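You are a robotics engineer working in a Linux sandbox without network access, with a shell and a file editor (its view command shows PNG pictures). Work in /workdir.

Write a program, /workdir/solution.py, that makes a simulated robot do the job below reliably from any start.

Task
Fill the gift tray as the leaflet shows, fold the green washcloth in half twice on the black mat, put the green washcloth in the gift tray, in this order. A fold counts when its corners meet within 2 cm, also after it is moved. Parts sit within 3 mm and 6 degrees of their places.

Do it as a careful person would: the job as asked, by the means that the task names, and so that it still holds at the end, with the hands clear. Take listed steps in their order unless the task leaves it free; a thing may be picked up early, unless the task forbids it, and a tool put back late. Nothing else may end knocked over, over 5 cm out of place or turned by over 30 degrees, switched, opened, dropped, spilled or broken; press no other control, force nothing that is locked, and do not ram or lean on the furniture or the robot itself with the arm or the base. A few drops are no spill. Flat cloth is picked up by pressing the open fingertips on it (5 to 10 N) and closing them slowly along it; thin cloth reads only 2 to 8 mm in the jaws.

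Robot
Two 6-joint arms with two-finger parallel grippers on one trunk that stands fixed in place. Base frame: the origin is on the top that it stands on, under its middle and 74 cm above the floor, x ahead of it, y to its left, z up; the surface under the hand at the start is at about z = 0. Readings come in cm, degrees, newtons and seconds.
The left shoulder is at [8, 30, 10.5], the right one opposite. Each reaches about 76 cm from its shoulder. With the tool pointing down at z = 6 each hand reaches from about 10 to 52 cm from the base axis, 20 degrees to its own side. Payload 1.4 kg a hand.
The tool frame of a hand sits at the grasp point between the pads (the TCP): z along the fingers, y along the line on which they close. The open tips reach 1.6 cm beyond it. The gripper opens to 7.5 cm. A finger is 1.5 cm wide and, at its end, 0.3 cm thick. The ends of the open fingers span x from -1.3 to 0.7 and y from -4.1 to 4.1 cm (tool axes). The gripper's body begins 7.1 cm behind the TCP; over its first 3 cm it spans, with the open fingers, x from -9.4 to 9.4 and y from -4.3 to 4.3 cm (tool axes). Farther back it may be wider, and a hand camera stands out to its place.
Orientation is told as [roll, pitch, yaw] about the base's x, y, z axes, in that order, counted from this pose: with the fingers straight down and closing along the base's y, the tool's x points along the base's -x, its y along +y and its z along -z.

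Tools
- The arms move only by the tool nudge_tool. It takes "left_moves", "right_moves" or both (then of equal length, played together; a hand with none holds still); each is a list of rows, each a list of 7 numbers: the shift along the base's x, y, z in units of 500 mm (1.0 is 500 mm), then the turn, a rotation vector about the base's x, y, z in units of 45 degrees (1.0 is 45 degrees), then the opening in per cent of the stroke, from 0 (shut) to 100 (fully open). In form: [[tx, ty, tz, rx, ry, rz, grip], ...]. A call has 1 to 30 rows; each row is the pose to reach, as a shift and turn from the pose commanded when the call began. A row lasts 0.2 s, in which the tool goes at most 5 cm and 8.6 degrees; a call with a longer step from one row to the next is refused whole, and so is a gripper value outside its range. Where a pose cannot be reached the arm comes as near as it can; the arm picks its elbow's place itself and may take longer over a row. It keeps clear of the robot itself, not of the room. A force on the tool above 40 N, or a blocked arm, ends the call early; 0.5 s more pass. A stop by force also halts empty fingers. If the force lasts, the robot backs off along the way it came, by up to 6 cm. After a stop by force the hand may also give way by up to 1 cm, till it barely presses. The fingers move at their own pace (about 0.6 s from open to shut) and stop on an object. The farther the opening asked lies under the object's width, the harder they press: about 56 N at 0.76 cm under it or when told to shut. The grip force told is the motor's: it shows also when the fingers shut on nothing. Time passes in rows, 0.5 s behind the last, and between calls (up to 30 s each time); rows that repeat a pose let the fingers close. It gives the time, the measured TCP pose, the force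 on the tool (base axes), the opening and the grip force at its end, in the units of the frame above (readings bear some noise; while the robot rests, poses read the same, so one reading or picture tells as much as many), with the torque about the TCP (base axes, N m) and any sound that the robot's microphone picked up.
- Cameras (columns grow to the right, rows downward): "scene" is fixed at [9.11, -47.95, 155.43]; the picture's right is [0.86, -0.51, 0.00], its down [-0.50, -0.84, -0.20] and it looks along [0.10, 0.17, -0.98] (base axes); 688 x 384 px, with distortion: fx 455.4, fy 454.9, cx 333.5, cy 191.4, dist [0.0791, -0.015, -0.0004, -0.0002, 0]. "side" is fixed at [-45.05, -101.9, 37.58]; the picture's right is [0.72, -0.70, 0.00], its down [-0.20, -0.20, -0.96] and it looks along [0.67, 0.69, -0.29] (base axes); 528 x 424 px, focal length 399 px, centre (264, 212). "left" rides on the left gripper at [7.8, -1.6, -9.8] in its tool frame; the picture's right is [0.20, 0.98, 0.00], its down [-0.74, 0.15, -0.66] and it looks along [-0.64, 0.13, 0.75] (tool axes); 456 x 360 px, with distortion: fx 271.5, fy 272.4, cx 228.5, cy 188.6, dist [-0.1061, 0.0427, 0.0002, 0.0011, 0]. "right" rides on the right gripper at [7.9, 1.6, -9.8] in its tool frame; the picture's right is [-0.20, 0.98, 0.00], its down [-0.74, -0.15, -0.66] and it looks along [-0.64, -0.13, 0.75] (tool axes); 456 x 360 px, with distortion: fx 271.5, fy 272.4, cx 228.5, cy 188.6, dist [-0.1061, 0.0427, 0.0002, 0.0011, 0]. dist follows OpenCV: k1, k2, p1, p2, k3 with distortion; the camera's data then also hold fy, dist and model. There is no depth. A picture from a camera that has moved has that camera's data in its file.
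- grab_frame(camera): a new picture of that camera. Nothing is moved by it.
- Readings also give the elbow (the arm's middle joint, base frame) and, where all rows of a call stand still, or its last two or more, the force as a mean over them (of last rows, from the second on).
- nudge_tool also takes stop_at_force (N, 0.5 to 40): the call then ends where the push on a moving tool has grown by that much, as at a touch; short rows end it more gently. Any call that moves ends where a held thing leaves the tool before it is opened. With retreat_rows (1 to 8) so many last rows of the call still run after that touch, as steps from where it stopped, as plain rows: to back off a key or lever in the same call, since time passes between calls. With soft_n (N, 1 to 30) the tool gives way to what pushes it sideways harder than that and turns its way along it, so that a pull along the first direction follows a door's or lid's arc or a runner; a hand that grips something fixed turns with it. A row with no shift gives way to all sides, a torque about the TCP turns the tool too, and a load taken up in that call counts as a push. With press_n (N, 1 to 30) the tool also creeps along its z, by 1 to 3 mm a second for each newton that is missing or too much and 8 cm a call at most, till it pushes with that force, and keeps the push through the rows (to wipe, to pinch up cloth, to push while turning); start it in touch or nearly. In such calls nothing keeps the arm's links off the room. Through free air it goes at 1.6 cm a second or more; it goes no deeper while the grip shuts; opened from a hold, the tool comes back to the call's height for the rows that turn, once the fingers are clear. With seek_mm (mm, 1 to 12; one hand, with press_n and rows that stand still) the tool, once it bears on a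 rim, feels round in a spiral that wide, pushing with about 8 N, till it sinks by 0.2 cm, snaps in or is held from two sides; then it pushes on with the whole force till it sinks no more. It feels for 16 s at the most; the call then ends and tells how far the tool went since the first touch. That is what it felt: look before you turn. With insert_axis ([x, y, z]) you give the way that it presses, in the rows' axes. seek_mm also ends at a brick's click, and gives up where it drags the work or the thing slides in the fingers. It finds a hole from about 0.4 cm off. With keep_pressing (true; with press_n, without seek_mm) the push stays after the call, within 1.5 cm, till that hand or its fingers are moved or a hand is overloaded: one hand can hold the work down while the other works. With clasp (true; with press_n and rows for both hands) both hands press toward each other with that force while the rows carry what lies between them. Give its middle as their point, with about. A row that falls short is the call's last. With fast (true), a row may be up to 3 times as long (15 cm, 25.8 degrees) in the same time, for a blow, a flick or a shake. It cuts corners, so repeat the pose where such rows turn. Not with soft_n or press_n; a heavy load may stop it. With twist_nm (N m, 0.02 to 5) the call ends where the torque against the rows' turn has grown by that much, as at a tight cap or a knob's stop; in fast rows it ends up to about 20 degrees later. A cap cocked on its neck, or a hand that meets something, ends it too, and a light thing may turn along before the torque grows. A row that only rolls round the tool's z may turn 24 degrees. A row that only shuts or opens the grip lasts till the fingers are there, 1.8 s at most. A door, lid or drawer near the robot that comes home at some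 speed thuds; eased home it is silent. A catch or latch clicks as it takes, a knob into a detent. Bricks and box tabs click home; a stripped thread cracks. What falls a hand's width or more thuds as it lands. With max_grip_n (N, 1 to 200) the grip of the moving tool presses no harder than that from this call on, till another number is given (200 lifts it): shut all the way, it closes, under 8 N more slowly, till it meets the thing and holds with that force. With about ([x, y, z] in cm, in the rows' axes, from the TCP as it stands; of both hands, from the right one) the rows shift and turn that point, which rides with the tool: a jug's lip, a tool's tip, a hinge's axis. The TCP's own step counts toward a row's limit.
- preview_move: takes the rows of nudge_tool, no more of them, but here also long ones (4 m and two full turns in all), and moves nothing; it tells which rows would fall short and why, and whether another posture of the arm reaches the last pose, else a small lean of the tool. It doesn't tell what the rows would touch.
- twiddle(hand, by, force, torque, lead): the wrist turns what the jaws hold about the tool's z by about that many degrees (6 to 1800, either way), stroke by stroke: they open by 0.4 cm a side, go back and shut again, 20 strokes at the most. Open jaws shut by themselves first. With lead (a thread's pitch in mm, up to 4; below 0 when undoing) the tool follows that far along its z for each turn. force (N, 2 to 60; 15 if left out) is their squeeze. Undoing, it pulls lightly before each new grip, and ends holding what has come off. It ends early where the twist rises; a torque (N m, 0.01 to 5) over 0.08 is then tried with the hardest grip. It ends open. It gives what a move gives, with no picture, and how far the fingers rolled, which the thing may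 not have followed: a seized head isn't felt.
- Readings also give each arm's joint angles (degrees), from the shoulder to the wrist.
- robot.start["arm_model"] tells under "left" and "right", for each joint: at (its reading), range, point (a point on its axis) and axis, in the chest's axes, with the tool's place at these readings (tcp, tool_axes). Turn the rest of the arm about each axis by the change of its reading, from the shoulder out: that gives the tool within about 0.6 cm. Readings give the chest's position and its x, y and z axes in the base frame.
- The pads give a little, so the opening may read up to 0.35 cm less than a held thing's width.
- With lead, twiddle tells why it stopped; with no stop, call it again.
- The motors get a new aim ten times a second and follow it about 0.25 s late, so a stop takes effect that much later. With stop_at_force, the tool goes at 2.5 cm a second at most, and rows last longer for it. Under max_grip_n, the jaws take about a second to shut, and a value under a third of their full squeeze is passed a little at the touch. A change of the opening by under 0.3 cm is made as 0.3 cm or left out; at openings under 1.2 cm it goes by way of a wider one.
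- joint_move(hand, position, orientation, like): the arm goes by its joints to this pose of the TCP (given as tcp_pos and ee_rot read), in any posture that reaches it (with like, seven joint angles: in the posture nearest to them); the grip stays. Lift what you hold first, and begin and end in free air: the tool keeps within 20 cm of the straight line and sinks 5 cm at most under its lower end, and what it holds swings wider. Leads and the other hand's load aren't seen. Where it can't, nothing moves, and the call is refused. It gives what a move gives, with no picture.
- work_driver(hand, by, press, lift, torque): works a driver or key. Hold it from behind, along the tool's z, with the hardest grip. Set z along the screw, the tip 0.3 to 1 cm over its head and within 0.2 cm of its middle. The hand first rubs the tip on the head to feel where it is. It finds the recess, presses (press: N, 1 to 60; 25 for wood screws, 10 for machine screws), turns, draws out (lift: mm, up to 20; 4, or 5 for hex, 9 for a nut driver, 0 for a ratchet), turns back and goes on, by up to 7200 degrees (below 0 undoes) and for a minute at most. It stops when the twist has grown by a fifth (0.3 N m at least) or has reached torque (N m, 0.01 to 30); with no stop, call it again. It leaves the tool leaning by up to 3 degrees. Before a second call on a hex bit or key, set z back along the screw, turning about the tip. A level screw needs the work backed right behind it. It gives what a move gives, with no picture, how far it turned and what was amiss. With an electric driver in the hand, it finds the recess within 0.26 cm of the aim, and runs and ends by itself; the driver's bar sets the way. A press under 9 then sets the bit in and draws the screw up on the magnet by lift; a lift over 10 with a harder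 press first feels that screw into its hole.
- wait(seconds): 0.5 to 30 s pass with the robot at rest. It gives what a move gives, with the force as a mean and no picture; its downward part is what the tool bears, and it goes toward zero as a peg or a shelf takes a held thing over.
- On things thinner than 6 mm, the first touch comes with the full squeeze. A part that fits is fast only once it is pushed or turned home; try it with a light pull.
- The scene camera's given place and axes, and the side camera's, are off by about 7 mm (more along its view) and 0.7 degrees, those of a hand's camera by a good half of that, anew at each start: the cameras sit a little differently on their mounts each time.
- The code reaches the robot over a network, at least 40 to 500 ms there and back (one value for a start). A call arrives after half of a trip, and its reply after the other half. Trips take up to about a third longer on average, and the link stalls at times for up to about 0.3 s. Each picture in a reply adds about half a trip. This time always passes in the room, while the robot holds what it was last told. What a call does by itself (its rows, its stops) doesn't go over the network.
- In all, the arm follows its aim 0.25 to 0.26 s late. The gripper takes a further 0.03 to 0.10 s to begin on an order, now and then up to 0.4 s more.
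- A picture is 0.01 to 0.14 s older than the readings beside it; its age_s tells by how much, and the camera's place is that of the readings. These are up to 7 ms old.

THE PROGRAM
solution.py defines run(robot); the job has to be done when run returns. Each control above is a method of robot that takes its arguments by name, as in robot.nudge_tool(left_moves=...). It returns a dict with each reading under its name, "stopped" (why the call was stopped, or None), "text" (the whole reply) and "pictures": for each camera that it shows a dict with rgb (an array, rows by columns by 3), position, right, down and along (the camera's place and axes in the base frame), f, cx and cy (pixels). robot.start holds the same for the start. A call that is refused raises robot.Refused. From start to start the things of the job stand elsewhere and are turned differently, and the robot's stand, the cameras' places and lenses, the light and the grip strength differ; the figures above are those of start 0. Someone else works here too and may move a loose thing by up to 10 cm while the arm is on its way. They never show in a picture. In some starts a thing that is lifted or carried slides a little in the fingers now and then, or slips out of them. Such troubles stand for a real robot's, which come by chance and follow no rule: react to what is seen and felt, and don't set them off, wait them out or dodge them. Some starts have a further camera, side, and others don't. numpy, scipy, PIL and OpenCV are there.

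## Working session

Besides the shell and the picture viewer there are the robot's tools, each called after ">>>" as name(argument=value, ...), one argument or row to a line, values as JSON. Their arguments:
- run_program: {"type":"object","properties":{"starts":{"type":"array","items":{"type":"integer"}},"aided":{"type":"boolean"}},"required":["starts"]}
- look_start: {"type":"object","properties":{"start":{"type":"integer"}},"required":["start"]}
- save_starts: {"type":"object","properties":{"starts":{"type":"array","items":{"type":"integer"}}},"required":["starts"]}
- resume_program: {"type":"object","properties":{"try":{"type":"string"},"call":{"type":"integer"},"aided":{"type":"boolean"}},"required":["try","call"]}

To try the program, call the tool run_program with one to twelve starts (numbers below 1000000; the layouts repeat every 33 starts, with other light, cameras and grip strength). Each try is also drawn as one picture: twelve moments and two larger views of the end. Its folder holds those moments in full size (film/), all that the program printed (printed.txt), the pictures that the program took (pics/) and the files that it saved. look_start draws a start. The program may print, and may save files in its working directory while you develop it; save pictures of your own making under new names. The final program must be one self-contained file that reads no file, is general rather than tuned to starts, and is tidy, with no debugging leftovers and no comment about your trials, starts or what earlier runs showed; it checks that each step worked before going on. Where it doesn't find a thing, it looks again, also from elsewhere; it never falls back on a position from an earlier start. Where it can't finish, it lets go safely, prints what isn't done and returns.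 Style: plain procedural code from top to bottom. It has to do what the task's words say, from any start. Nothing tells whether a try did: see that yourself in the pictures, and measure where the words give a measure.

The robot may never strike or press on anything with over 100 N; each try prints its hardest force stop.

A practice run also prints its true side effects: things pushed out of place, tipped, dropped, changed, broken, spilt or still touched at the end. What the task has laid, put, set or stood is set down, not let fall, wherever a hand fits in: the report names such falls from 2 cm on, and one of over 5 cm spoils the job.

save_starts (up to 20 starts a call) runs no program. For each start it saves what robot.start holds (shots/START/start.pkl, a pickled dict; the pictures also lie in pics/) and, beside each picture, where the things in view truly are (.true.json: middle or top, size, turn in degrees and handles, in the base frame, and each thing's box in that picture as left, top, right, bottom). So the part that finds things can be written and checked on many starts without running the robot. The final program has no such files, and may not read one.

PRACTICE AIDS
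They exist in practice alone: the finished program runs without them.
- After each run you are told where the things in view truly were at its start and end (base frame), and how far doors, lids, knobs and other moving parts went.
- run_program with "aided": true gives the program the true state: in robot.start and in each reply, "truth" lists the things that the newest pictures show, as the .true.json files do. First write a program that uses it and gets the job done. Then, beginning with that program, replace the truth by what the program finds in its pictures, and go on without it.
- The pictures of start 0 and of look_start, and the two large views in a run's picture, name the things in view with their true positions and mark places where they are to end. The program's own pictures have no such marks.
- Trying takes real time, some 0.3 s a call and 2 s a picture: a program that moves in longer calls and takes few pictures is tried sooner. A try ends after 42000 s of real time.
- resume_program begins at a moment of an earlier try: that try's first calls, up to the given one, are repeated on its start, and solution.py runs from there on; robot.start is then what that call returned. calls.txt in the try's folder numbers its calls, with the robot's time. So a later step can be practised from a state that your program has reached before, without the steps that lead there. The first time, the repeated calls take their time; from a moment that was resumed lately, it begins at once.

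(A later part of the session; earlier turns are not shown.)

```bash
cd /workdir && cat src/e_survey.py src/f_parts.py
```

```text
# ---------------------------------------------------------------- looking round

def on_tray(points):
    return apply(flat_pose(known('tray')), points)


def on_mat(points):
    return apply(flat_pose(known('mat')), points)


def from_mat(points):
    return apply(np.linalg.inv(flat_pose(known('mat'))), points)


def in_tray(point):
    return bool(to_box(point, *obstacles()['tray']) < 0.5)


def tray_yaw():
    return np.degrees(known('tray')[2])


def look_from(hand, pose):
    """Takes the open hand to this pose, or near it, and returns its picture."""
    travel({hand: eased(hand, [pose])[0]}, OPEN)
    view = look(hand)
    view.registered = register(view)
    return view


def find_tray_and_mat():
    views = [make_view(camera, picture) for camera, picture in state.reading['pictures'].items()]
    for view in views:
        if view.camera in SIDE:
            register_fingers(view)
    views = [view for view in views if view.camera == 'scene']
    for yaw in (45, -30, 0, None):
        places = find_patch(views, 'wood', TRAY_SIZE), find_patch(views, 'cloth', CLOTH_SIZE)
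        if all(place is not None for place in places):
            state.estimate[SLOT['tray']], state.estimate[SLOT['mat']] = places
            register(views[0])
            return
        if yaw is None:
            raise GiveUp('the tray or the washcloth is not to be seen')
        travel({hand: tool_pose(state.base[hand] + 22 * arm_plane(np.radians(yaw * side))[0] + 6 * UP,
                                yaw * side, 15) for hand, side in SIDE.items()})
        views = [look('scene')] + [look(hand) for hand in SIDE] + views[1:]


def read_leaflet(view):
    """Finds the leaflet by its drawing of the tray from above; returns the candles, far to near."""
    sheet = small_pose([0, 0, 0, 0, -LEAFLET_SLOPE, 0])
    ring = np.array([[x, y, 0] for x in (-1, 0, 1) for y in (-1, 0, 1) if x or y])
    marks = np.vstack([RECESSES * [1, 1, 0], ring * [10, 8, 0] + [0, 4, 0], ring * [14.2, 16.2, 0]])
    marks = apply(sheet, DRAWING_CENTRE + DRAWING_SCALE * marks)
    wood, *colours = (cv2.GaussianBlur(paint(view, name), (0, 0), 2) * (1 - view.hidden)
                      for name in ('wood',) + CANDLES)
    places = on_tray(nearby(np.array([35.0, 0, 0]), 25, 141))
    best_score, order = 0.0, None
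    for turn in known('tray')[2] + np.radians(np.arange(-10, 11, 5)):
        pixels = pixels_of(view, places[:, None] + apply(flat_pose([0, 0, turn]), marks))
        discs, brown = sample(np.dstack(colours), pixels[:, :4]), sample(wood, pixels[:, 4:])
        for ranks in permutations(range(4)):
            matches = discs[:, range(4), ranks]
            scores = brown[:, :8].mean(1) - brown[:, 8:].mean(1) + matches.mean(1)
            best = scores.argmax()
            if scores[best] > best_score:
                best_score, sure = scores[best], scores[best] > 1 and np.sort(matches[best])[1] > 0.3
                order, place = [CANDLES[rank] for rank in ranks], np.r_[places[best, :2], turn]
    if order is None or not sure:
        return None
    drawing = sheet @ make_pose(DRAWING_CENTRE, np.eye(3))
    outline = placed(drawing, box_edge(TRAY_SIZE * [DRAWING_SCALE, DRAWING_SCALE, 0], UP, LESS_BROWN))
    fit = fit_outline(view, lambda values: placed(np.linalg.inv(view.pose) @ flat_pose(values), outline),
                      place, np.diag(np.square(PLACE_DOUBT)), (8, 5, 3, 2))
    state.leaflet = flat_pose(fit.values) @ sheet
    return order


def study_tray():
    """Calibrates the right hand over the tray and reads the leaflet behind it."""
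    order = None
    for count, (place, yaw, lean) in enumerate([([-4, -3, 13], 35, 5), ([-3, -7, 14], -5, 18), ([0, -3, 12], -45, 8),
                                                ([2, -7, 15], 5, 22), ([-6, -9, 13], -10, 15), ([3, -3, 13], -20, 25)]):
        view = look_from('right', tool_pose(on_tray(place), tray_yaw() + yaw, lean))
        if view.registered:
            order = order or read_leaflet(view)
        if order and count >= 2:
            return order
    raise GiveUp('the leaflet cannot be read')


def vantage(spot, turn=0.0):
    """A pose from which the right hand's camera sees this spot on the table well."""
    yaw = heading('right', spot)
    distance = np.linalg.norm((spot - state.base['right'])[:2])
    place = state.base['right'] * [1, 1, 0] + np.clip(distance - 4, 19, 53) * arm_plane(np.radians(yaw))[0]
    return tool_pose(place + 13 * UP, yaw + turn, np.interp(distance, [15, 25, 45, 60], [-12, 0, 5, 25]))


def beside_tray(spot, left=-9, right=-44):
    return spot[0] > TABLE_BACK and right < apply(np.linalg.inv(flat_pose(known('tray'))), spot)[1] < left


def ring_spots(first):
    """Spots on rings round the right arm, from this angle on."""
    rings = [radius * arm_plane(np.radians(np.arange(first, 131, min(24, 800 / radius))[::way]))[0]
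             for radius, way in ((34, -1), (17, 1), (50, -1), (62, 1))]
    return np.vstack(rings) + state.base['right'] * [1, 1, 0]


def loose_parts(kind):
    return [part for part in state.parts if part.kind == kind and part.loose and part.blur < SURE]


def search(kinds, near=None):
    """Looks round till parts of all these kinds have been seen from close by."""
    spots = [spot for spot in ring_spots(-130) if beside_tray(spot)]
    spots += [spot for spot in ring_spots(-121) if beside_tray(spot, 15)]
    if near is not None:
        spots = [near, on_tray(BAY_CENTRE)] + sorted(spots, key=lambda spot: np.linalg.norm(spot - near))
    visited = []
    while True:
        missing = [kind for kind in kinds if len(loose_parts(kind)) < kinds.count(kind)]
        hints = [part.foot for part in state.parts if part.kind in missing and part.blur >= SURE
                 and beside_tray(part.foot, 15) and all(np.linalg.norm(part.foot - spot) > 3 for spot in visited)]
        if not missing or not spots:
            return not missing
        visited.append(hints[0] if hints else spots.pop(0))
        poses = eased('right', [vantage(visited[-1], turn) for turn in (0, 25, -25)])
        free = clearance('right', poses, OPEN) > 1.0
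        if free.any():
            view = look_from('right', poses[free.argmax()])
            notice(view)
            if near is not None and in_tray(visited[-1]) and not loose_parts(missing[0]):
                notice_in_bay(view, missing[0])


# ---------------------------------------------------------------- glasses and candles

def moved(part, pose):
    return changed(part, foot=apply(pose, part.foot), axis=pose[:3, :3] @ part.axis)


def backed_off(poses, distance=4.5):
    return shifted(poses, -distance * poses[..., :3, 2])


def opening_for(part):
    radius, height = SIZES[part.kind]
    return max(2 * radius, height * part.fallen) + 1.5


def room_at(poses, part, skip=()):
    """The clearance of the hand on its way in to each of these poses; none if out of reach."""
    ways = np.array([backed_off(poses, distance) for distance in (0, 2, 4.5)])
    room = clearance('right', ways.reshape(-1, 4, 4), opening_for(part),
                     (part, *skip) + ('tray',) * (in_tray(part.foot) and not part.fallen)).reshape(3, -1)
    return np.where(reachable('right', ways).all(0), room.min(0), -np.inf)


def cross_grasp(part, yaws=0.0, leans=RIGHTING_LEANS[0]):
    """Grips across a fallen part's top end; the usual one lets the hand stand it up."""
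    point = part.foot + (GRIP_HEIGHT[part.kind] - 0.5) * part.axis + 0.3 * UP
    return tool_pose(point, yaw_of(-part.axis) + yaws, leans)


def grasps_of(part, turn):
    """Poses in which to grip the part, and how awkward each is."""
    yaws = np.array([0, 180]) if part.fallen else np.arange(-100, 101, 5)
    yaws, leans = (grid.ravel() for grid in np.meshgrid(yaws, np.arange(-11, 54 - 4 * part.fallen, 4)))
    costs = ((leans - 5) / 12) ** 2
    if not part.fallen:
        poses = tool_pose(part.foot + UP * GRIP_HEIGHT[part.kind], heading('right', part.foot) + yaws, leans)
        return poses, costs + ((yaws - turn) / 50) ** 2
    by_ends = backed_off(tool_pose(middle_of(part), yaw_of(part.axis) + 90 + yaws, leans), TIP + 0.5)
    return np.concatenate([[cross_grasp(part)], cross_grasp(part, yaws, leans), by_ends]), np.r_[0, costs + 8, costs + 8]


def best_grasp(part, skip=(), turn=0):
    """The best pose to grip the part, and its cost: over TIGHT with little room, infinite with none."""
    poses, costs = grasps_of(part, turn)
    room = room_at(poses, part, skip)
    costs = costs + 5 * np.maximum(1.6 - room, 0) + TIGHT * (room < 0.5) * (1.5 - room.clip(-1))
    costs[room < -0.1] = np.inf
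    return poses[costs.argmin()], costs.min()


def by_its_ends(held):
    return abs(held.axis[1]) > 0.7


def holds(held):
    radius, height = SIZES[held.kind]
    return abs(finger_gap('right') - (height if by_its_ends(held) else 2 * radius)) < 0.7


def close_in(part, turn):
    """Brings the open hand in front of a standing part; returns the part, the grasp and its goal."""
    for _ in range(4):
        grasp, cost = best_grasp(part, turn=turn)
        if cost == np.inf:
            break
        planned, least_room = part.foot, min(room_at(grasp[None], part)[0] - 0.3, 0.2)
        travel({'right': backed_off(grasp)}, opening_for(part))
        view = look('right')
        register(view)
        seen = fit_part(view, part, resting_ways(0.5 + part.blur))
        notice(view)
        if part.fallen:
            break
        if seen is None:
            forget(part)
            break
        part = seen
        remember(part)
        grasp = shifted(grasp, part.foot - planned)
        log('close_in', part.kind, planned, part.foot - planned, '%.2f' % part.share)
        if np.linalg.norm(part.foot - planned) < 1.8 and room_at(grasp[None], part)[0] > least_room:
            return part, grasp, aim(view, grasp)
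    return None


def close_in_on_fallen(part, turn):
    """As close_in, for a fallen part, which is measured with a slanting look at one of its ends."""
    turns, leans = (grid.ravel() for grid in np.meshgrid(np.arange(-180, 180, 15), [8, 14, 20]))
    yaws = yaw_of(part.axis) + turns
    poses = tool_pose(middle_of(part) + 13 * UP - 12.5 * arm_plane(np.radians(yaws))[0], yaws, leans)
    poses = eased('right', poses @ make_pose(-state.mount['right'][:3, 3], np.eye(3)))
    costs = (abs(np.sin(np.radians(turns - turn / 3))) + abs(leans - 14) / 30 + 10 * ~reachable('right', poses)
             + np.linalg.norm(turn_between(poses, tool_pose(UP, yaws, leans)), axis=1) / 10
             + 2 * np.maximum(1.5 - clearance('right', poses, OPEN), 0))
    view = look_from('right', poses[costs.argmin()])
    notice(view)
    if not part.fallen:
        return None
    seen = fit_part(view, part, resting_ways(0.5 + part.blur, True))
    log('inspected', seen and (middle_of(seen) - middle_of(part), seen.axis, seen.share))
    if seen is None:
        forget(part)
        return None
    told = with_true_top(view, seen)
    part = changed(told or seen, top_known=told is not None)
    remember(part)
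    grasp, cost = best_grasp(part)
    if cost == np.inf:
        return None
    travel({'right': backed_off(grasp)}, opening_for(part))
    return part, grasp, grasp


def take(part, turn):
    """Grips the part; returns it in the tool's frame, or None if that came to nothing."""
    found = close_in_on_fallen(part, turn) if part.fallen else close_in(part, turn)
    if found is None:
        return None
    part, grasp, goal = found
    follow({'right': [backed_off(goal, 3.6), backed_off(goal, 3.6), goal]}, step=1.2)
    settle({'right': goal}, 0.25)
    grip(['right'], [0.0] * 3, max_grip_n=30)
    forget(part)
    held = moved(part, np.linalg.inv(grasp @ np.linalg.inv(goal) @ hand_pose('right')))
    held.axis = unit(held.axis * ([0, 1, 0] if by_its_ends(held) else [1, 0, 1]))
    held.foot[1] -= middle_of(held)[1]
    if not holds(held):
        let_go_of(part)
        return None
    return held if held.fallen else see_held(held)[1]


def let_go_of(part):
    grip(['right'], [opening_for(part)] * 2)
    follow({'right': eased('right', [backed_off(hand_pose('right'))])}, step=1.5)


def holding_poses(held, foot, yaws):
    """Poses of the hand, facing these ways, in which the held part is upright on this spot."""
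    facing = tool_pose(np.zeros(3), yaws)[..., :3, :3]
    across = np.cross(held.axis, [0, 0, -1])
    upright = Rotation.from_rotvec(unit(across) * np.arccos(np.clip(-held.axis[2], -1, 1))).as_matrix()
    return make_pose(foot - facing @ upright @ held.foot, facing @ upright)


def load_of(held):
    return np.column_stack([part_hull(held), np.zeros(24)])


def see_held(held):
    """Measures the held part and the tray in one picture; returns the view and the part anew."""
    view = look('right')
    tool = tool_in(view)
    for shift, turn in ((0.2, 0.02), (0.6, 0.1)):
        ways = np.diag([shift, 0.03, shift, 0.01, turn, 0])[:5] @ np.kron(np.eye(2), tool[:3, :3].T)
        seen = fit_part(view, moved(held, tool), ways)
        log('  held', seen and (moved(seen, np.linalg.inv(tool)).foot, moved(seen, np.linalg.inv(tool)).axis * 57.3, round(float(seen.share), 2)))
        if seen is not None:
            held = moved(seen, np.linalg.inv(tool))
            break
    view = without(view, [moved(held, tool)])
    register(view)
    return view, held


def bring(held, spot, hover, yaw):
    """Brings the held part upright over this spot of the tray; returns it and its height there."""
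    travel({'right': holding_poses(held, on_tray(spot) + UP * (hover + 1.5), yaw)}, load=load_of(held))
    for count in range(5):
        if not holds(held):
            return None
        view, held = see_held(held)
        over, part = on_tray(spot) + UP * hover, moved(held, tool_in(view))
        miss = part.foot - over
        log('bring', held.kind, 'miss', miss, 'axis', part.axis[:2] * 57.3, 'reg %.2f %d' % (view.fit.share, view.fit.count))
        if count == 4 or count and np.linalg.norm(miss[:2]) < 0.12 and np.linalg.norm(part.axis[:2]) < 0.04:
            return held, hover + miss[2]
        follow({'right': [aim(view, holding_poses(held, over, yaw))]}, step=1.0)


def lower(depth, **options):
    """Lowers the held part till it bears on something; returns how much of the depth is left."""
    before = hand_pose('right')[2, 3]
    press_down(['right'], 5, int(6 + 3.2 * depth), **options)
    return depth - (before - hand_pose('right')[2, 3])


def shows_at(kind, spot, sunk):
    """Looks whether a part of this kind stands upright on this spot of the tray; returns it if so."""
    part = upright(kind, on_tray(spot), 0.0)
    remember(part)
    for turn in (None, 0, 30):
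        if turn is not None:
            travel({'right': eased('right', [vantage(part.foot, turn)])[0]}, OPEN)
        view = look('right')
        register(view)
        part.foot = on_tray(spot)
        seen = fit_part(view, part, resting_ways(0.2), sunk)
        log('placed', kind, seen and (seen.foot - part.foot, seen.axis[:2] * 57.3, round(float(seen.share), 2)))
        if seen is not None and (abs(seen.foot - part.foot) < [1.2, 1.2, 0.7]).all():
            return part
    forget(part)
    return None


def set_down(held, spot, sunk, yaw):
    """Stands the held part on this spot of the tray, so far below a rim; returns it if it is there."""
    for attempt in range(4):
        brought = bring(held, spot, sunk + 0.5, yaw)
        if brought is None:
            break
        held, depth = brought
        left = lower(depth)
        log('lowered', held.kind, 'depth %.2f left %.2f' % (depth, left))
        if left > 0.6 and attempt:
            left = lower(left, seek_mm=4)
            log('sought', 'left %.2f' % left)
        state.doubt[SLOT['tray'], SLOT['tray']] += np.square([0.15, 0.15, 0.007])
        if left < 0.6 or not sunk:
            break
    else:
        park(held)
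        return None
    over_spot = np.linalg.norm((hand_pose('right')[:3, 3] - on_tray(spot))[:2]) < 4
    let_go_of(held)
    return shows_at(held.kind, spot, sunk) if over_spot else None


def park(held):
    """Stands the held part in the tray's bay, where there is most room for the hand."""
    spots = np.array([BAY_CENTRE + [x, y, 0] for x in (-6, 0, 6) for y in (-3, 4)])
    costs = []
    for spot in spots:
        yaws = heading('right', on_tray(spot)) + np.arange(-40, 41, 10)
        room = np.minimum(room_at(holding_poses(held, on_tray(spot), yaws), held, ('tray',)),
                          min([np.linalg.norm(part.foot - on_tray(spot)) - 5.5 for part in state.parts] + [2]))
        costs += [(np.linalg.norm(spot - BAY_CENTRE) / 20 + abs(yaw - yaws[4]) / 200 - free, tuple(spot), yaw)
                  for yaw, free in zip(yaws, room)]
    _, spot, yaw = min(costs)
    set_down(held, np.array(spot), 0.0, yaw)


def lay_aside(held):
    """Sets a part that had fallen over down on a free spot of the table.

    It is stood up if the grip allows that; else it is laid so that the next grip does.
    """
    here, options = hand_pose('right'), []
    stands = held.top_known and held.axis[0] > 0.6 and held.axis[2] < -0.6
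    yaws, lean = np.arange(-100, 101, 20), RIGHTING_LEANS[1] if stands else np.degrees(np.arcsin(-here[2, 0]))
    for spot in on_tray(nearby(np.array([0, -30, 0]), 25, 11)):
        if beside_tray(spot, -19, -39) and spot[0] > TABLE_BACK + 8:
            poses = tool_pose(np.zeros(3), heading('right', spot) + yaws, lean)
            hull = apply(poses, part_hull(held))
            poses = shifted(poses, spot - np.column_stack([hull[..., :2].mean(1), hull[..., 2].min(1)]))
            room = np.minimum(room_at(poses, held), clearance('right', poses, 0, load=load_of(held)) - 1)
            if not stands:
                room = np.minimum(room, room_at(np.array([cross_grasp(moved(held, pose)) for pose in poses]), held))
            costs = np.linalg.norm(spot - here[:3, 3]) / 30 + abs(yaws) / 200 - np.minimum(room, 3.5)
            options.append((costs.min(), poses[costs.argmin()]))
    goal = min(options, key=lambda option: option[0])[1]
    log('lay_aside', held.kind, 'ends' if by_its_ends(held) else 'across', stands, goal[:3, 3], min(option[0] for option in options))
    follow({'right': eased('right', [shifted(here, 6 * UP)])}, step=2)
    travel({'right': shifted(goal, 4 * UP)}, load=load_of(held))
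    if holds(held):
        follow({'right': [shifted(goal, 1.5 * UP)]}, step=1.2)
        settle({'right': shifted(goal, 1.5 * UP)}, 0.4)
        left = lower(2.0)
        log('laid aside', left)
        part = moved(held, hand_pose('right'))
        remember(upright(held.kind, part.foot * [1, 1, 0], SURE) if stands else changed(part, blur=SURE))
    let_go_of(held)


def next_to_move(kind):
    """The part of this kind that is easiest to take, or else one that is in its way."""
    parts = loose_parts(kind)
    costs = [best_grasp(part)[1] for part in parts]
    if min(costs) >= TIGHT:
        others = [part for part in state.parts if part.loose and part.blur < SURE]
        for count in range(1, 4):
            for group in combinations(others, count):
                near = [part for part in parts if all(0 < apart(part, other) < 18 for other in group)]
                if any(best_grasp(part, group)[1] < TIGHT for part in near):
                    blocker = min(group, key=lambda part: best_grasp(part)[1])
                    if best_grasp(blocker)[1] < TIGHT:
                        return blocker
    if min(costs) == np.inf:
        raise GiveUp(f'there is no room to take the {kind}')
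    return parts[np.argmin([cost - TIGHT / 2 * in_tray(part.foot) for part, cost in zip(parts, costs)])]


def seat(kind, recess):
    """Puts a part of this kind into the recess, or into the glass that stands there."""
    spot = RECESSES[recess] * [1, 1, 0] + UP * SEAT_HEIGHT[kind]
    rim = TRAY_SIZE[2] if kind == 'glass' else SEAT_HEIGHT['glass'] + SIZES['glass'][1]
    wanted = [kind] * (len(RECESSES) - recess if kind == 'glass' else 1)
    near, turns = None, [0, 0, 40, -40, 80, -80]
    for _ in range(16):
        search(wanted, near)
        if not loose_parts(kind):
            break
        part = next_to_move(kind)
        near, held = part.foot * [1, 1, 0], take(part, turns[0])
        log('took', part.kind, held is not None)
        if held is None:
            turns = turns[1:] + turns[:1]
            continue
        yaws = tray_yaw() + np.array([0, 10, -10, 20, -20])
        room = room_at(holding_poses(held, on_tray(spot), yaws), held, ('tray',))
        if held.fallen:
            lay_aside(held)
        elif held.kind != kind or held.axis[2] > -np.cos(np.radians(19)) or room.max() < 0.1:
            park(held)
        else:
            seated = set_down(held, spot, rim - spot[2], yaws[np.minimum(room, 0.4).argmax()])
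            if seated is not None:
                seated.loose, state.seated[recess] = False, seated
                return
        near = hand_pose('right')[:3, 3] * [1, 1, 0]
    raise GiveUp(f'the {kind} is not in its place')


def fill_tray():
    order = study_tray()
    search(['glass'] * len(RECESSES) + order)
    for kinds in (['glass'] * len(RECESSES), order):
        for recess, kind in enumerate(kinds):
            seat(kind, recess)
```

```bash
cd /workdir && cat src/g_cloth.py src/w_run.py; cat src/x10.py src/xlib.py src/dev.py sm2.py
```

```text
# ---------------------------------------------------------------- seeing the washcloth
# The cloth's corners are listed near left, near right, far right, far left.

def nearest_hand(point):
    return min(SIDE, key=lambda hand: np.linalg.norm(point - state.base[hand]))


def rest_pose(hand):
    return eased(hand, [tool_pose(state.base[hand] * [1, 1, 0] + [24, 0, 14], 0, 10)])[0]


def at_rest(hand):
    return np.linalg.norm(hand_pose(hand)[:3, 3] - rest_pose(hand)[:3, 3]) < 3


def rest(hands):
    """Lifts these hands out of the way, in front of their shoulders."""
    for hand in hands:
        if not at_rest(hand):
            travel({hand: rest_pose(hand)})


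def work_alone(hand):
    rest([other for other in SIDE if other != hand])


def look_down_on(point, hand, turn):
    work_alone(hand)
    offset = (point - state.base[hand]) * [1, 1, 0]
    short = np.interp(np.linalg.norm(offset), [20, 40], [0, 2.5])
    poses = eased(hand, tool_pose(point * [1, 1, 0] - short * unit(offset) + 12 * UP,
                                  heading(hand, point) + turn + np.array([0, 25, -25])))
    return look_from(hand, poses[np.minimum(clearance(hand, poses, OPEN), 1.5).argmax()])


def footprint(view, grid, layers):
    """Which of these places on the ground are under the cloth, and which are in sight."""
    pixels = [pixels_of(view, grid + height * UP) for height in (0.05, PILE_HEIGHT[layers] + 0.05)]
    green = np.min([sample(paint(view, 'cloth'), where) for where in pixels], 0) > 0.5
    seen = np.all([in_sight(view, where) for where in pixels], 0)
    _, labels, stats, _ = cv2.connectedComponentsWithStats(
        cv2.morphologyEx((green & seen).astype(np.uint8), cv2.MORPH_OPEN, np.ones((3, 3))))
    return (labels > 0) & (stats[labels, cv2.CC_STAT_AREA] > 150), seen


def outermost(view, grid, outward, layers):
    """The cloth's outermost point among these places, and whether it is in plain sight."""
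    cloth, seen = footprint(view, grid, layers)
    if not cloth.any():
        return None, False
    reach = np.where(cloth, grid @ outward, -np.inf)
    point = grid[reach > reach.max() - 0.1].mean(0) + 0.05 * outward
    inside = reach.max() < (grid @ outward).max() - 0.5
    return point, inside and seen[np.linalg.norm(grid - point, axis=-1) < 0.7].all()


def corner_near(view, guess, outward, layers, reach):
    count = int(20 * reach) + 1
    corner, sure = outermost(view, nearby(guess, reach, count).reshape(count, count, 3), outward, layers)
    return corner, sure and abs(corner - guess).max() < reach - 0.5


def find_corner(guess, outward, layers, hand):
    for turn in (0, 30, -30, 0, 30):
        view = look_down_on(guess, hand, turn)
        corner, sure = corner_near(view, guess, outward, layers, 8)
        if view.registered and sure:
            return corner
        if corner is None:
            guess = guess - 6 * outward
        elif view.registered:
            guess = corner
    raise GiveUp('a corner of the washcloth is not to be seen')


def see_cloth(guesses, layers):
    """Looks down on each corner of the cloth and returns them; a bad fold shows as a long side."""
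    found = np.zeros((4, 3))
    for hand in sorted(SIDE, key=at_rest):
        for k, outward in enumerate(diagonals_of(guesses)):
            if nearest_hand(guesses[k]) == hand:
                found[k] = from_mat(find_corner(guesses[k], outward, layers, hand))
    log('SEEN', layers, (found + TRUE_MAT())[:, :2].ravel(), sides_of(found), cloth_truth())
    sides = sides_of(found)
    if (sides > 1.06 * PILE_SIDES[layers]).any() or (sides < PILE_SIDES[layers] - 4.5).any():
        raise GiveUp(f'the washcloth does not lie square: its sides are {sides.round(1)} cm')
    return on_mat(found)


def axes_of(corners):
    """The cloth's directions away from the robot and to its left."""
    ahead, left = CORNER_SIGNS[:, :2].T @ corners * [1, 1, 0]
    ahead = unit(unit(ahead) + np.cross(unit(left), UP))
    return ahead, np.cross(UP, ahead)


def diagonals_of(corners):
    return unit(CORNER_SIGNS[:, :2] @ np.array(axes_of(corners)))


def sides_of(corners):
    """The lengths of the near, right, far and left side."""
    return np.linalg.norm(corners - np.roll(corners, -1, 0), axis=1)


# ---------------------------------------------------------------- handling the washcloth

def turned(direction, angle):
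    return Rotation.from_rotvec(UP * angle, degrees=True).apply(direction)


def tips_pose(point, inward, side, lean, tilt=0.0):
    """The hand with its tips on the point, closing along inward and facing to one side of it.

    The tilt lifts the inner finger.
    """
    yaw = yaw_of(inward) + 90 * side
    turn = Rotation.from_rotvec(np.cross(inward, UP) * tilt, degrees=True).as_matrix() @ tool_pose(point, yaw, lean)[..., :3, :3]
    return make_pose(point - TIP * turn[..., 2], turn)


def tips_of(hand):
    return apply(hand_pose(hand), [0, 0, TIP])


def pinch_pose(pinch, gap, height=0.0):
    """The hand at this gap, with the inner finger on the cloth and the outer one on the mat."""
    style, gap = pinch.style, max(gap, 0.8)
    tilt = min(np.arcsin(min(style.pile / gap, 1)), np.radians(style.tilt))
    rise = max(gap / 2 * np.sin(tilt), 0.6 * style.pile - gap / 2 * np.sin(tilt))
    back = gap / 2 * np.cos(tilt) - style.lead * (pinch.opening - gap)
    return tips_pose(pinch.inner - back * pinch.inward + (height + rise) * UP,
                     pinch.inward, pinch.side, pinch.lean, np.degrees(tilt))


def margin_at(edge, inward, style):
    """How far beside the cloth the outer finger can stand without hooking the mat's edge."""
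    margins = np.arange(0.45, style.margin + 0.01, 0.05)
    fits = (abs(from_mat(edge - margins[:, None] * inward)) < MAT_SIZE / 2 - 0.45)[:, :2].all(1)
    return margins[fits].max(initial=margins[0])


def landing(pinch):
    """Where the tips go, and their direction there, to lay the source corner on the target."""
    offset, inward = pinch.inner - pinch.source, pinch.inward
    if pinch.folds:
        way = unit(pinch.target - pinch.source)
        offset, inward = offset - 2 * (offset @ way) * way, 2 * (inward @ way) * way - inward
    else:
        offset, inward = turned(offset, pinch.turn), turned(inward, pinch.turn)
    return pinch.target + offset + pinch.shift, inward


def plan_pinch(hand, layers, edge, inward, attempt, **aims):
    """How the hand best stands to pinch the cloth at this point of its edge and to lay it down.

    It reaches further in after a miss, and where the outstretched arm gives way more.
    """
    style, leans = PINCHES[layers], np.arange(-12, 43, 3)
    extra = 0.2 * attempt + np.interp(np.linalg.norm(edge - state.base[hand]), [45, 62], [0, 0.7])

    def best_lean(*poses):
        poses = np.array(poses)
        room = clearance(hand, poses.reshape(-1, 4, 4), style.depth + 1).reshape(len(poses), -1).min(0)
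        costs = (((leans - style.lean) / 15) ** 2 + 10 * np.maximum(0.8 - room, 0)
                 + 100 * ~reachable(hand, poses).all(0))
        return leans[costs.argmin()], costs.min()

    options = []
    for side, skew in product((1, -1), (0, 10, -10, 20, -20, 30, -30)):
        way, depth = turned(inward, skew), min(style.depth + extra + abs(skew) / 35, OPEN - style.margin)
        pinch = SimpleNamespace(layers=layers, style=style, edge=edge, inward=way, inner=edge + depth * way,
                                opening=depth + margin_at(edge, way, style), side=side, lean=leans, **aims)
        tips, direction = landing(pinch)
        pinch.lean, first = best_lean(pinch_pose(pinch, pinch.opening + 0.8), pinch_pose(pinch, 0, 1))
        pinch.last_lean, last = best_lean(*(tips_pose(tips + UP * lift, direction, side, leans) for lift in (0, 2)))
        options.append((first + last + (skew / 10) ** 2, pinch))
    cost, pinch = min(options, key=lambda option: option[0])
    if cost > 100:
        raise GiveUp('the washcloth is out of reach')
    return pinch


def hover(pinches):
    """Brings the open hands just over their edges and measures those anew.

    Returns the pictures, or None if an edge is not where it was seen.
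    """
    for hand, pinch in pinches.items():
        if np.linalg.norm(pinch.edge - state.base[hand]) > 55:
            look_down_on(pinch.edge, hand, 0)
    state.opening.update({hand: pinch.opening for hand, pinch in pinches.items()})
    travel({hand: eased(hand, [pinch_pose(pinch, pinch.opening, 3)])[0] for hand, pinch in pinches.items()})
    views = {hand: look(hand) for hand in pinches}
    along, across = np.meshgrid(np.linspace(-4, 4, 81), np.linspace(-0.5, 0.5, 11))
    for hand, pinch in pinches.items():
        register(views[hand])
        strip = pinch.edge + along[..., None] * pinch.inward + across[..., None] * np.cross(UP, pinch.inward)
        edge, sure = outermost(views[hand], strip, -pinch.inward, pinch.layers)
        off = np.inf if edge is None else (edge - pinch.edge) @ pinch.inward
        log('hover', hand, 'lean', pinch.lean, pinch.last_lean, sure, 'off %.2f open %.2f' % (off, pinch.opening), 'reg %.2f %d' % (views[hand].fit.share, views[hand].fit.count))
        if abs(off) > 1.5:
            return None
        edge = pinch.edge + sure * off * pinch.inward
        pinch.inner = edge + (finger_gap(hand) - margin_at(edge, pinch.inward, pinch.style)) * pinch.inward
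    return views


def close_on(pinches, views):
    """Presses the open fingertips on the cloth and sweeps the outer finger to the inner one."""
    goals = {hand: aim(views[hand], pinch_pose(pinch, pinch.opening, 1.0)) for hand, pinch in pinches.items()}
    follow({hand: [goal] for hand, goal in goals.items()})
    settle(goals, 0.2)
    force = max(pinch.style.force for pinch in pinches.values())
    press_down(pinches, force, 5, max_grip_n=200)
    log('touch', *[tips_of(hand) - pinch_pose(pinch, pinch.opening)[:3] @ [0, 0, TIP, 1] for hand, pinch in pinches.items()])
    state.opening.update({hand: 0.0 for hand in pinches})
    for _ in range(4):
        count, rows = max(int((max(map(finger_gap, pinches)) - 1.6) / 0.35), 0), {}
        for hand, pinch in pinches.items():
            gaps = np.linspace(finger_gap(hand), min(finger_gap(hand), 1.6), count + 1)
            poses = np.array([pinch_pose(pinch, gap) for gap in [*gaps, gaps[-1]]])
            rows[hand] = rows_for(poses[0], poses[1:], np.r_[gaps[1:], 0])
        if not nudge(rows, press_n=force, insert_axis=DOWN):
            break
    log('pinched', *[(tips_of(hand) - pinch.inner, finger_gap(hand)) for hand, pinch in pinches.items()])


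def spread_out(hand, inward, style):
    """Lets go with the inner finger standing, so that the outer one smooths the edge flat."""
    gaps = np.linspace(1.3, style.depth + 1, 9)
    state.opening[hand] = gaps[-1]
    nudge({hand: rows_for(np.eye(4), make_pose(-(gaps[:, None] - 0.8) / 2 * inward, np.eye(3)), gaps)})
    log('opened', dev_look(hand))
    follow({hand: eased(hand, [shifted(hand_pose(hand), 7 * UP)])}, step=2)


def take_cloth(pinches):
    """Pinches the cloth with these hands; if one gets no good hold, all let go again."""
    views = hover(pinches)
    if views is None:
        return False
    close_on(pinches, views)
    if all(pinch.style.gap < finger_gap(hand) < 2 for hand, pinch in pinches.items()):
        return True
    for hand, pinch in pinches.items():
        spread_out(hand, pinch.inward, pinch.style)
    return False


def carry(paths, step=3.5):
    """Takes the pinched cloth along these paths; returns whether every hand still holds it."""
    for _ in range(4):
        stopped = follow(paths, step)
        if min(finger_gap(hand) for hand in paths) < 0.12:
            return False
        if not stopped:
            break
        done = min(np.linalg.norm(path[:, :3, 3] - hand_pose(hand)[:3, 3], axis=1).argmin()
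                   for hand, path in paths.items())
        paths = {hand: path[min(done + 1, len(path) - 1):] for hand, path in paths.items()}
    return True


def lift_off(hands):
    """Opens the fingers a little and draws them up out of the cloth."""
    lifts, gaps = np.array([0.1, 0.2, 0.3, 1, 2.5, 4.5, 7]), np.array([1.4, 2.2, 3, 3, 3, 3, 3])
    state.opening.update({hand: gaps[-1] for hand in hands})
    paths = {hand: eased(hand, shifted(hand_pose(hand), lifts[:, None] * UP)) for hand in hands}
    if nudge({hand: rows_for(hand_pose(hand), path, gaps) for hand, path in paths.items()}):
        follow({hand: path[-1:] for hand, path in paths.items()})


def arc_of(hand, pinch, first):
    """The way from the pinch over the cloth to the landing."""
    shares = np.linspace(0, 1, 17)[1:, None]
    last = tips_pose(*landing(pinch), pinch.side, pinch.last_lean)
    lifts = pinch.height * np.minimum(2.5 * np.minimum(shares, 1 - shares), 1)
    return eased(hand, shifted(between(first, last, len(shares)), lifts * UP))


def fold_over(pinches):
    """Lays the pinched edge on the opposite one, which is measured again on the way.

    If the cloth slips out of a hand, it is laid back and False is returned.
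    """
    firsts = {hand: tips_pose(tips_of(hand), pinch.inward, pinch.side, pinch.lean) for hand, pinch in pinches.items()}
    if not carry({hand: arc_of(hand, pinch, firsts[hand])[:11] for hand, pinch in pinches.items()}):
        follow({hand: eased(hand, [shifted(first, 6 * UP), shifted(first, 0.5 * UP)])
                for hand, first in firsts.items()})
        lift_off(list(pinches))
        return False
    arcs = {}
    for hand, pinch in pinches.items():
        view = look(hand)
        if register(view):
            corner, sure = corner_near(view, pinch.target, pinch.outward, pinch.layers, 2.5)
            log('target', hand, sure, corner is not None and corner - pinch.target)
            if sure:
                pinch.target = corner
        arcs[hand] = aim(view, arc_of(hand, pinch, firsts[hand])[11:])
    carry(arcs)
    settle({hand: arc[-1] for hand, arc in arcs.items()}, 0.25)
    log('landed', *[(hand_pose(hand)[:3, 3] - arc[-1, :3, 3], finger_gap(hand)) for hand, arc in arcs.items()])
    lift_off(list(pinches))
    return True


def first_fold(corners):
    """Folds the far half onto the near half with both hands; returns the new outline."""
    for attempt in range(PINCH_ATTEMPTS):
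        ahead, left = axes_of(corners)
        pinches = {hand: plan_pinch(hand, 1, corners[far] - 1.3 * SIDE[hand] * left, -ahead, attempt,
                                    folds=True, height=8, source=corners[far], target=corners[near],
                                    outward=diagonals_of(corners)[near],
                                    shift=-1.4 * ahead - inset * left + 1.0 * UP)
                   for hand, near, far, inset in (('left', 0, 3, 0.7), ('right', 1, 2, 0.0))}
        if take_cloth(pinches) and fold_over(pinches):
            return see_cloth((corners + corners[[0, 1, 1, 0]]) / 2, 2)
        corners = see_cloth(corners, 1)
    raise GiveUp('the washcloth cannot be pinched')


def second_fold(corners):
    """Folds the left half onto the right half with the left hand; returns the new outline."""
    for attempt in range(PINCH_ATTEMPTS):
        ahead, left = axes_of(corners)
        work_alone('left')
        pinches = {'left': plan_pinch('left', 2, corners[0] + 6.1 * ahead, -left, attempt,
                                      folds=True, height=9, source=corners[0], target=corners[1],
                                      outward=diagonals_of(corners)[1], shift=-1.7 * left + 1.7 * UP)}
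        if take_cloth(pinches) and fold_over(pinches):
            return see_cloth((corners + corners[[1, 1, 2, 2]]) / 2, 4)
        corners = see_cloth(corners, 2)
    raise GiveUp('the folded washcloth cannot be pinched')


def lay_in_bay(hand, pinch):
    """Lifts the pinched edge high over the tray's wall and draws it down onto the bay's floor.

    Returns False if the cloth slips out as it is lifted.
    """
    first, (last, inward), height = tips_of(hand), landing(pinch), pinch.height
    across = np.cross(pinch.inward, UP) * ((last - first) @ np.cross(pinch.inward, UP))
    steps = [(first + 0.15 * across, height / 2 + 1, pinch.inward, pinch.style.tilt),
             (first + 0.5 * across - pinch.inward, height, pinch.inward, 20),
             (first + across - 5 * pinch.inward, height, inward, 15),
             (last + 8 * pinch.inward, height, inward, 15),
             (last + 4 * pinch.inward, 0.7 * height + 0.5, inward, 12),
             (last + 1.5 * pinch.inward, 3.2, inward, 8), (last, last[2], inward, 5)]
    path = eased(hand, [tips_pose(point * [1, 1, 0] + level * UP, way, pinch.side, pinch.last_lean, tilt)
                        for point, level, way, tilt in steps])
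    lifted = carry({hand: path[:4]}, step=2)
    if lifted and carry({hand: path[4:]}, step=2):
        press_down([hand], 4, 2)
    log('laid', tips_of(hand) - last, finger_gap(hand), dev_look(hand))
    spread_out(hand, inward, pinch.style)
    return lifted


def put_in_tray(corners):
    """Takes the folded cloth by its loose corners and lays it in the bay.

    Hanging from that corner it twists, so the hand turns the other way.
    """
    goals = on_tray(BAY_CENTRE + CORNER_SIGNS * 6.7)
    for attempt in range(PINCH_ATTEMPTS):
        ahead, left = axes_of(corners)
        hand = 'right' if np.linalg.norm(corners[1] - state.base['right']) < 35 else 'left'
        work_alone(hand)
        pinch = plan_pinch(hand, 4, corners[1] + 2.4 * ahead, left, attempt,
                           folds=False, height=9, source=corners[1], target=goals[1],
                           turn=tray_yaw() - yaw_of(ahead) - TWIST,
                           shift=0.8 * ahead - 0.3 * left + 1.3 * UP)
        if take_cloth({hand: pinch}) and lay_in_bay(hand, pinch):
            if to_box(see_cloth(goals, 4), *bay_box()).max() > 1.0:
                raise GiveUp("the washcloth hangs over the bay's wall")
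            return
        corners = see_cloth(corners, 4)
    raise GiveUp('the folded washcloth cannot be pinched')
# ---------------------------------------------------------------- the job

def clear_hands():
    """Sets down whatever a hand still holds, and takes both hands back to where they began."""
    for hand in SIDE:
        if state.opening[hand] == 0:
            if finger_gap(hand) > 0.12:
                press_down([hand], 5, 30)
            grip([hand], [min(finger_gap(hand) + 1.5, OPEN)] * 2)
            follow({hand: eased(hand, [backed_off(hand_pose(hand), 7)])}, step=2)
    for hand in sorted(SIDE, key=at_rest):
        travel({hand: state.home[hand]}, OPEN)


def run(robot):
    start_up(robot)
    to_do = ['fill the gift tray', 'fold the washcloth', 'fold it again', 'put it in the tray']
    try:
        find_tray_and_mat()
        fill_tray()
        to_do.pop(0)
        corners = first_fold(see_cloth(on_mat(CORNER_SIGNS * CLOTH_SIZE / 2 + UP * MAT_SIZE[2]), 1))
        to_do.pop(0)
        corners = second_fold(corners)
        to_do.pop(0)
        put_in_tray(corners)
        print('Done: the tray is filled and the folded washcloth lies in it.')
    except (GiveUp, robot.Refused) as reason:
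        print(f'Not done: {", ".join(to_do)} ({reason}).')
    try:
        clear_hands()
    except (GiveUp, robot.Refused) as reason:
        print(f'Not done: clear the hands ({reason}).')
# topple parts on purpose, photograph them, then let the real code stand them up (top end known from the toppling)
rng = np.random.default_rng(START)
TOP = [None]
_grasps_of, _lay_aside, _shows_top = grasps_of, lay_aside, shows_top
def tag(): TAG[0] = 'TOP %s %.2f %.2f' % (TOP[1], *TOP[0][:2]) if TOP[0] is not None else ''
def shows_top(view, part):
    truth = part.axis @ TOP[0] > 0
    log('shows_top', _shows_top(view, part), 'truth', truth)
    return truth
def lay_aside(held):
    sign = np.sign(moved(held, hand_pose('right')).axis @ TOP[0])
    _lay_aside(held)
    TOP[0] = sign * state.parts[-1].axis if state.parts[-1].fallen else TOP[0]
    tag()
def topple(kind):
    global grasps_of
    for L, l in rng.permutation([(45, -28), (45, -28), (-25, 47)]):
        def grasps_of(part, turn):
            yaws = np.arange(-100, 101, 10)
            return tool_pose(part.foot + UP * GRIP_HEIGHT[part.kind], heading('right', part.foot) + yaws, L), (yaws / 80) ** 2
        parts = sorted(loose_parts(kind), key=lambda p: best_grasp(p)[1])
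        held = take(parts[0], 0) if best_grasp(parts[0])[1] < 5 else None
        grasps_of = _grasps_of
        if held is None: continue
        for _ in range(600):
            spot = on_tray([rng.uniform(-25, 25), -17.5 - abs(rng.normal(0, 9)), 0])
            pose = tool_pose(np.zeros(3), heading('right', spot) + rng.uniform(-105, 105), l)
            hull = apply(pose, part_hull(held)); pose = shifted(pose, spot - np.r_[hull[:, :2].mean(0), hull[:, 2].min()])
            if beside_tray(spot, -9, -40) and min(room_at(pose[None], held)[0], clearance('right', pose[None], 0, load=load_of(held))[0] + 0.5) > 1.3: break
        follow({'right': eased('right', [shifted(hand_pose('right'), 6 * UP)])}, step=2)
        travel({'right': shifted(pose, 4 * UP)}, load=load_of(held))
        if not holds(held): let_go_of(held); return None
        follow({'right': [shifted(pose, 1.5 * UP)]}, step=1.2); lower(2.0)
        part = moved(held, hand_pose('right')); let_go_of(held)
        axis = unit(part.axis * [1, 1, 0]); r, h = SIZES[kind]
        return changed(part, axis=axis, foot=spot + r * UP - axis * h / 2, fallen=True, blur=0.5)
def MAIN(robot):
    start_up(robot); find_tray_and_mat(); order = study_tray(); search(['glass'] * 4 + order)
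    for kind in ('glass', CANDLES[START % 4], 'glass', CANDLES[(START + 2) % 4]):
        wanted = [kind] * (4 if kind == 'glass' else 1)
        TOP[:] = [None, kind]; tag(); search(wanted)
        part = topple(kind)
        log('TOPPLED', kind, part and (middle_of(part), part.axis))
        if part is None: continue
        TOP[0] = part.axis; tag(); remember(part); near = middle_of(part) * [1, 1, 0]
        for turn in (35, -35): look_from('right', vantage(near, turn))
        for sign in (1, -1):
            pose = backed_off(cross_grasp(top_toward(part, sign * part.axis)))
            if reachable('right', pose) and clearance('right', pose[None], OPEN)[0] > 1.2: look_from('right', pose)
        forget(part)
        for k in range(6):
            search(wanted, near); fallen = [p for p in loose_parts(kind) if p.fallen]
            log('FALLEN', [(middle_of(p), p.axis, p.share) for p in fallen], len(loose_parts(kind)))
            if not fallen: break
            if best_grasp(fallen[0])[1] == np.inf: log('NO ROOM'); break
            held = take(fallen[0], [0, 40, -40][k % 3]); log('took', kind, held is not None)
            if held is not None: lay_aside(held)
            near = hand_pose('right')[:3, 3] * [1, 1, 0]
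        log('RESULT', kind, k, [(t['centre'], t['tilt']) for t in true('votive glass' if kind == 'glass' else kind + ' votive candle')])
    TAG[0] = ''; clear_hands()
def dev_setup(robot):
    start_up(robot)
    for h in SIDE: register_fingers(make_view(h, robot.start['pictures'][h]))
    global DY
    DY = dy = 30 if START % 33 in (13, 19, 24) else 0
    state.estimate[SLOT['tray']] = [28.8, -32 + dy, 0]; state.estimate[SLOT['mat']] = [29.8, 1.5 + dy, 0]
    u = unit(np.array([17, 0, 26.5])); state.leaflet = make_pose(np.array([55.7, -25 + dy, 13.3]), np.column_stack([np.cross([0, 1, 0], u), [0, 1, 0], u]))
    for t in true('votive glass') + sum([true(c + ' votive candle') for c in ('blue', 'purple', 'cream', 'pink')], []):
        state.parts.append(SimpleNamespace(foot=np.r_[t['centre'][:2], 0], radius=t['size'][0] / 2, height=t['size'][2], wick=0))
    return dy
def mine(P): return apply(flat_pose(known('mat')) @ np.linalg.inv(flat_pose([29.8, 1.5 + DY, 0])), P)
def dev_calibrate():
    for k, (l, r) in enumerate([(((22, 17, 13), -30, 5), ((24, -16, 13), 30, 5)), (((38, 19, 12), -70, 10), ((36, -18, 13), 70, 15)), (((40, 15, 11), 0, 15), ((38, -12, 12), 10, 20))]):
        if DY: l, r = [(((26, 45, 13), 20, 5), ((22, 5, 13), 60, 10)), (((38, 45, 12), -40, 10), ((34, 0, 13), 70, 20)), (((38, 24, 11), 20, 15), ((24, 16, 12), 70, 25))][k]
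        travel({'left': tool_pose(*l), 'right': tool_pose(*r)}, OPEN)
        for h in SIDE: register(look(h), sweep=45 if k == 0 else 0)
def cloth(tag, cams=('scene',)):
    TAG[0] = tag
    for c in cams: look(c)
    t = true('green washcloth')[0]; c = np.array(t['own_corners']); TAG[0] = ''
    d = np.linalg.norm(c[:, None] - c, axis=2)
    log('CLOTH', tag, c.tolist(), 'top', t['top_z'], 'open', t.get('lies_open'), 'f1 %.1f %.1f all %.1f' % (d[0, 3], d[1, 2], d.max()), 'outline', np.array(t['corners'])[:, :2].tolist())
    return mine(c)
# ======================= development wrapper (not part of the final program)
import os, pickle, builtins, traceback, time as _time
np.set_printoptions(precision=2, suppress=True, linewidth=220)
_out = open('out.txt', 'w')
def cloth_truth():
    t = true('green washcloth')
    if not t: return ''
    c = np.array(t[0]['own_corners']); d = np.linalg.norm(c[:, None, :2] - c[:, :2], axis=2)
    return 'TRUE %s f1 %.1f %.1f all %.1f' % (c.tolist(), d[0, 3], d[1, 2], d.max())
def log(*a): builtins.print(*a, file=_out, flush=True)
def print(*a, **k): log('PRINT', *a); builtins.print(*a, **k)
START = int(os.getcwd().split('start')[-1].split('_')[0]) if 'start' in os.getcwd() else 0
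LOG = []; TRUTH = {}; TAG = ['']
def true(name): return TRUTH.get(name, [])
def snapshot(): return {k: pickle.loads(pickle.dumps(v)) for k, v in vars(state).items() if k not in ('robot', 'greys', 'reading', 'views')}
class Spy:
    def __init__(s, robot):
        s.robot = robot; s.start = robot.start; s.n = 0; s.last = s.lean(robot.start); s.see(robot.start)
        LOG.append(dict(kind='start', start={k: v for k, v in robot.start.items()}))
    def lean(s, r): return {k: v for k, v in r.items() if k not in ('pictures', 'truth', 'text', 'arm_model')}
    def see(s, r):
        if r.get('truth'):
            for n in {t['name'] for t in r['truth']}: TRUTH[n] = [t for t in r['truth'] if t['name'] == n]
    def __getattr__(s, name):
        if name == 'Refused': return s.robot.Refused
        def call(**k):
            t = _time.time(); r = getattr(s.robot, name)(**k); s.n += 1; s.see(r)
            if name == 'grab_frame':
                import inspect
                who = '<'.join(f.function for f in inspect.stack(0)[1:5] if f.function not in ('look', 'call'))
                LOG.append(dict(kind='pic', n=s.n, cam=k['camera'], tag=TAG[0], who=who, pic=r['pictures'][k['camera']], truth=r.get('truth'), r=s.last, state=snapshot()))
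                log(f"#{s.n} pic {k['camera']} {who}")
            elif name != 'preview_move':
                s.last = s.lean(r); hs = [h for h in SIDE if h + '_moves' in k] or list(SIDE)
                extra = r["text"].split("chest axes")[-1].split("]]", 1)[-1].replace("\n", " ").strip()[:260]
                n = len(k.get(hs[0] + '_moves', []))
                LOG.append(dict(kind='move', n=s.n, args=k, r=s.last, extra=extra))
                log(f"#{s.n} t={r['time_s']} {n}r {_time.time()-t:.0f}s", {a: b for a, b in k.items() if 'moves' not in a} or '', *[f"| {h[0]} {r[h+'_tcp_pos']} {r[h+'_ee_rot']} F{r[h+'_force']} g{r[h+'_finger_gap']}" for h in hs], r['stopped'] or '', extra)
            return r
        return call
def run(robot):
    try: MAIN(Spy(robot))
    except Exception: log(traceback.format_exc()); builtins.print('EXC', traceback.format_exc()[-300:])
    finally: pickle.dump(LOG, open('log.pkl', 'wb'))
def TRUE_MAT(): return np.array([29.8, 1.5 + 30 * (START % 33 in (13, 19, 24)), 0])
def dev_look(hand): look(hand); return ''
import sys,re,glob
for d in sorted(glob.glob('runs/%s_*'%sys.argv[1]),key=lambda d:int(d.split('start')[1].split('_')[0])):
    o=[]; n=0
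    for l in open(d+'/out.txt'):
        if l[0]=='#': n=l.split()[0]
        if l.startswith('TOPPLED'): o.append('\n   '+n+' '+l.split()[1]+(' NONE' if 'None' in l else ''))
        if l.startswith('FALLEN'): o.append('F%d/%s'%(l.count('(array('),l.split()[-1]))
        if l.startswith('shows_top'): o.append('top' if l.split()[-1]=='True' else 'foot'); o[-1]+='' if l.split()[1]==l.split()[-1] else '?'
        if l.startswith('took') and 'False' in l: o.append('MISS'+n)
        if l.startswith('lay_aside'): o.append(('up' if 'True' in l else l.split()[2])+'(%.1f)'%float(l.split()[-1]))
        if l.startswith('laid aside'): o.append('%.1f'%float(l.split()[-1]))
        if l.startswith('NO ROOM') or l.startswith('PRINT') or 'Error' in l: o.append(l.strip())
        if 'held thing left' in l: o.append('SLIP'+n)
        if 'force on the tool passed' in l or 'blocked' in l: o.append('STOP'+n)
        if l.startswith('RESULT'): o.append('=> '+n+' '+','.join(re.findall(r'\], (\d+)\)',l)))
    print(d.split('start')[1],*o)
```

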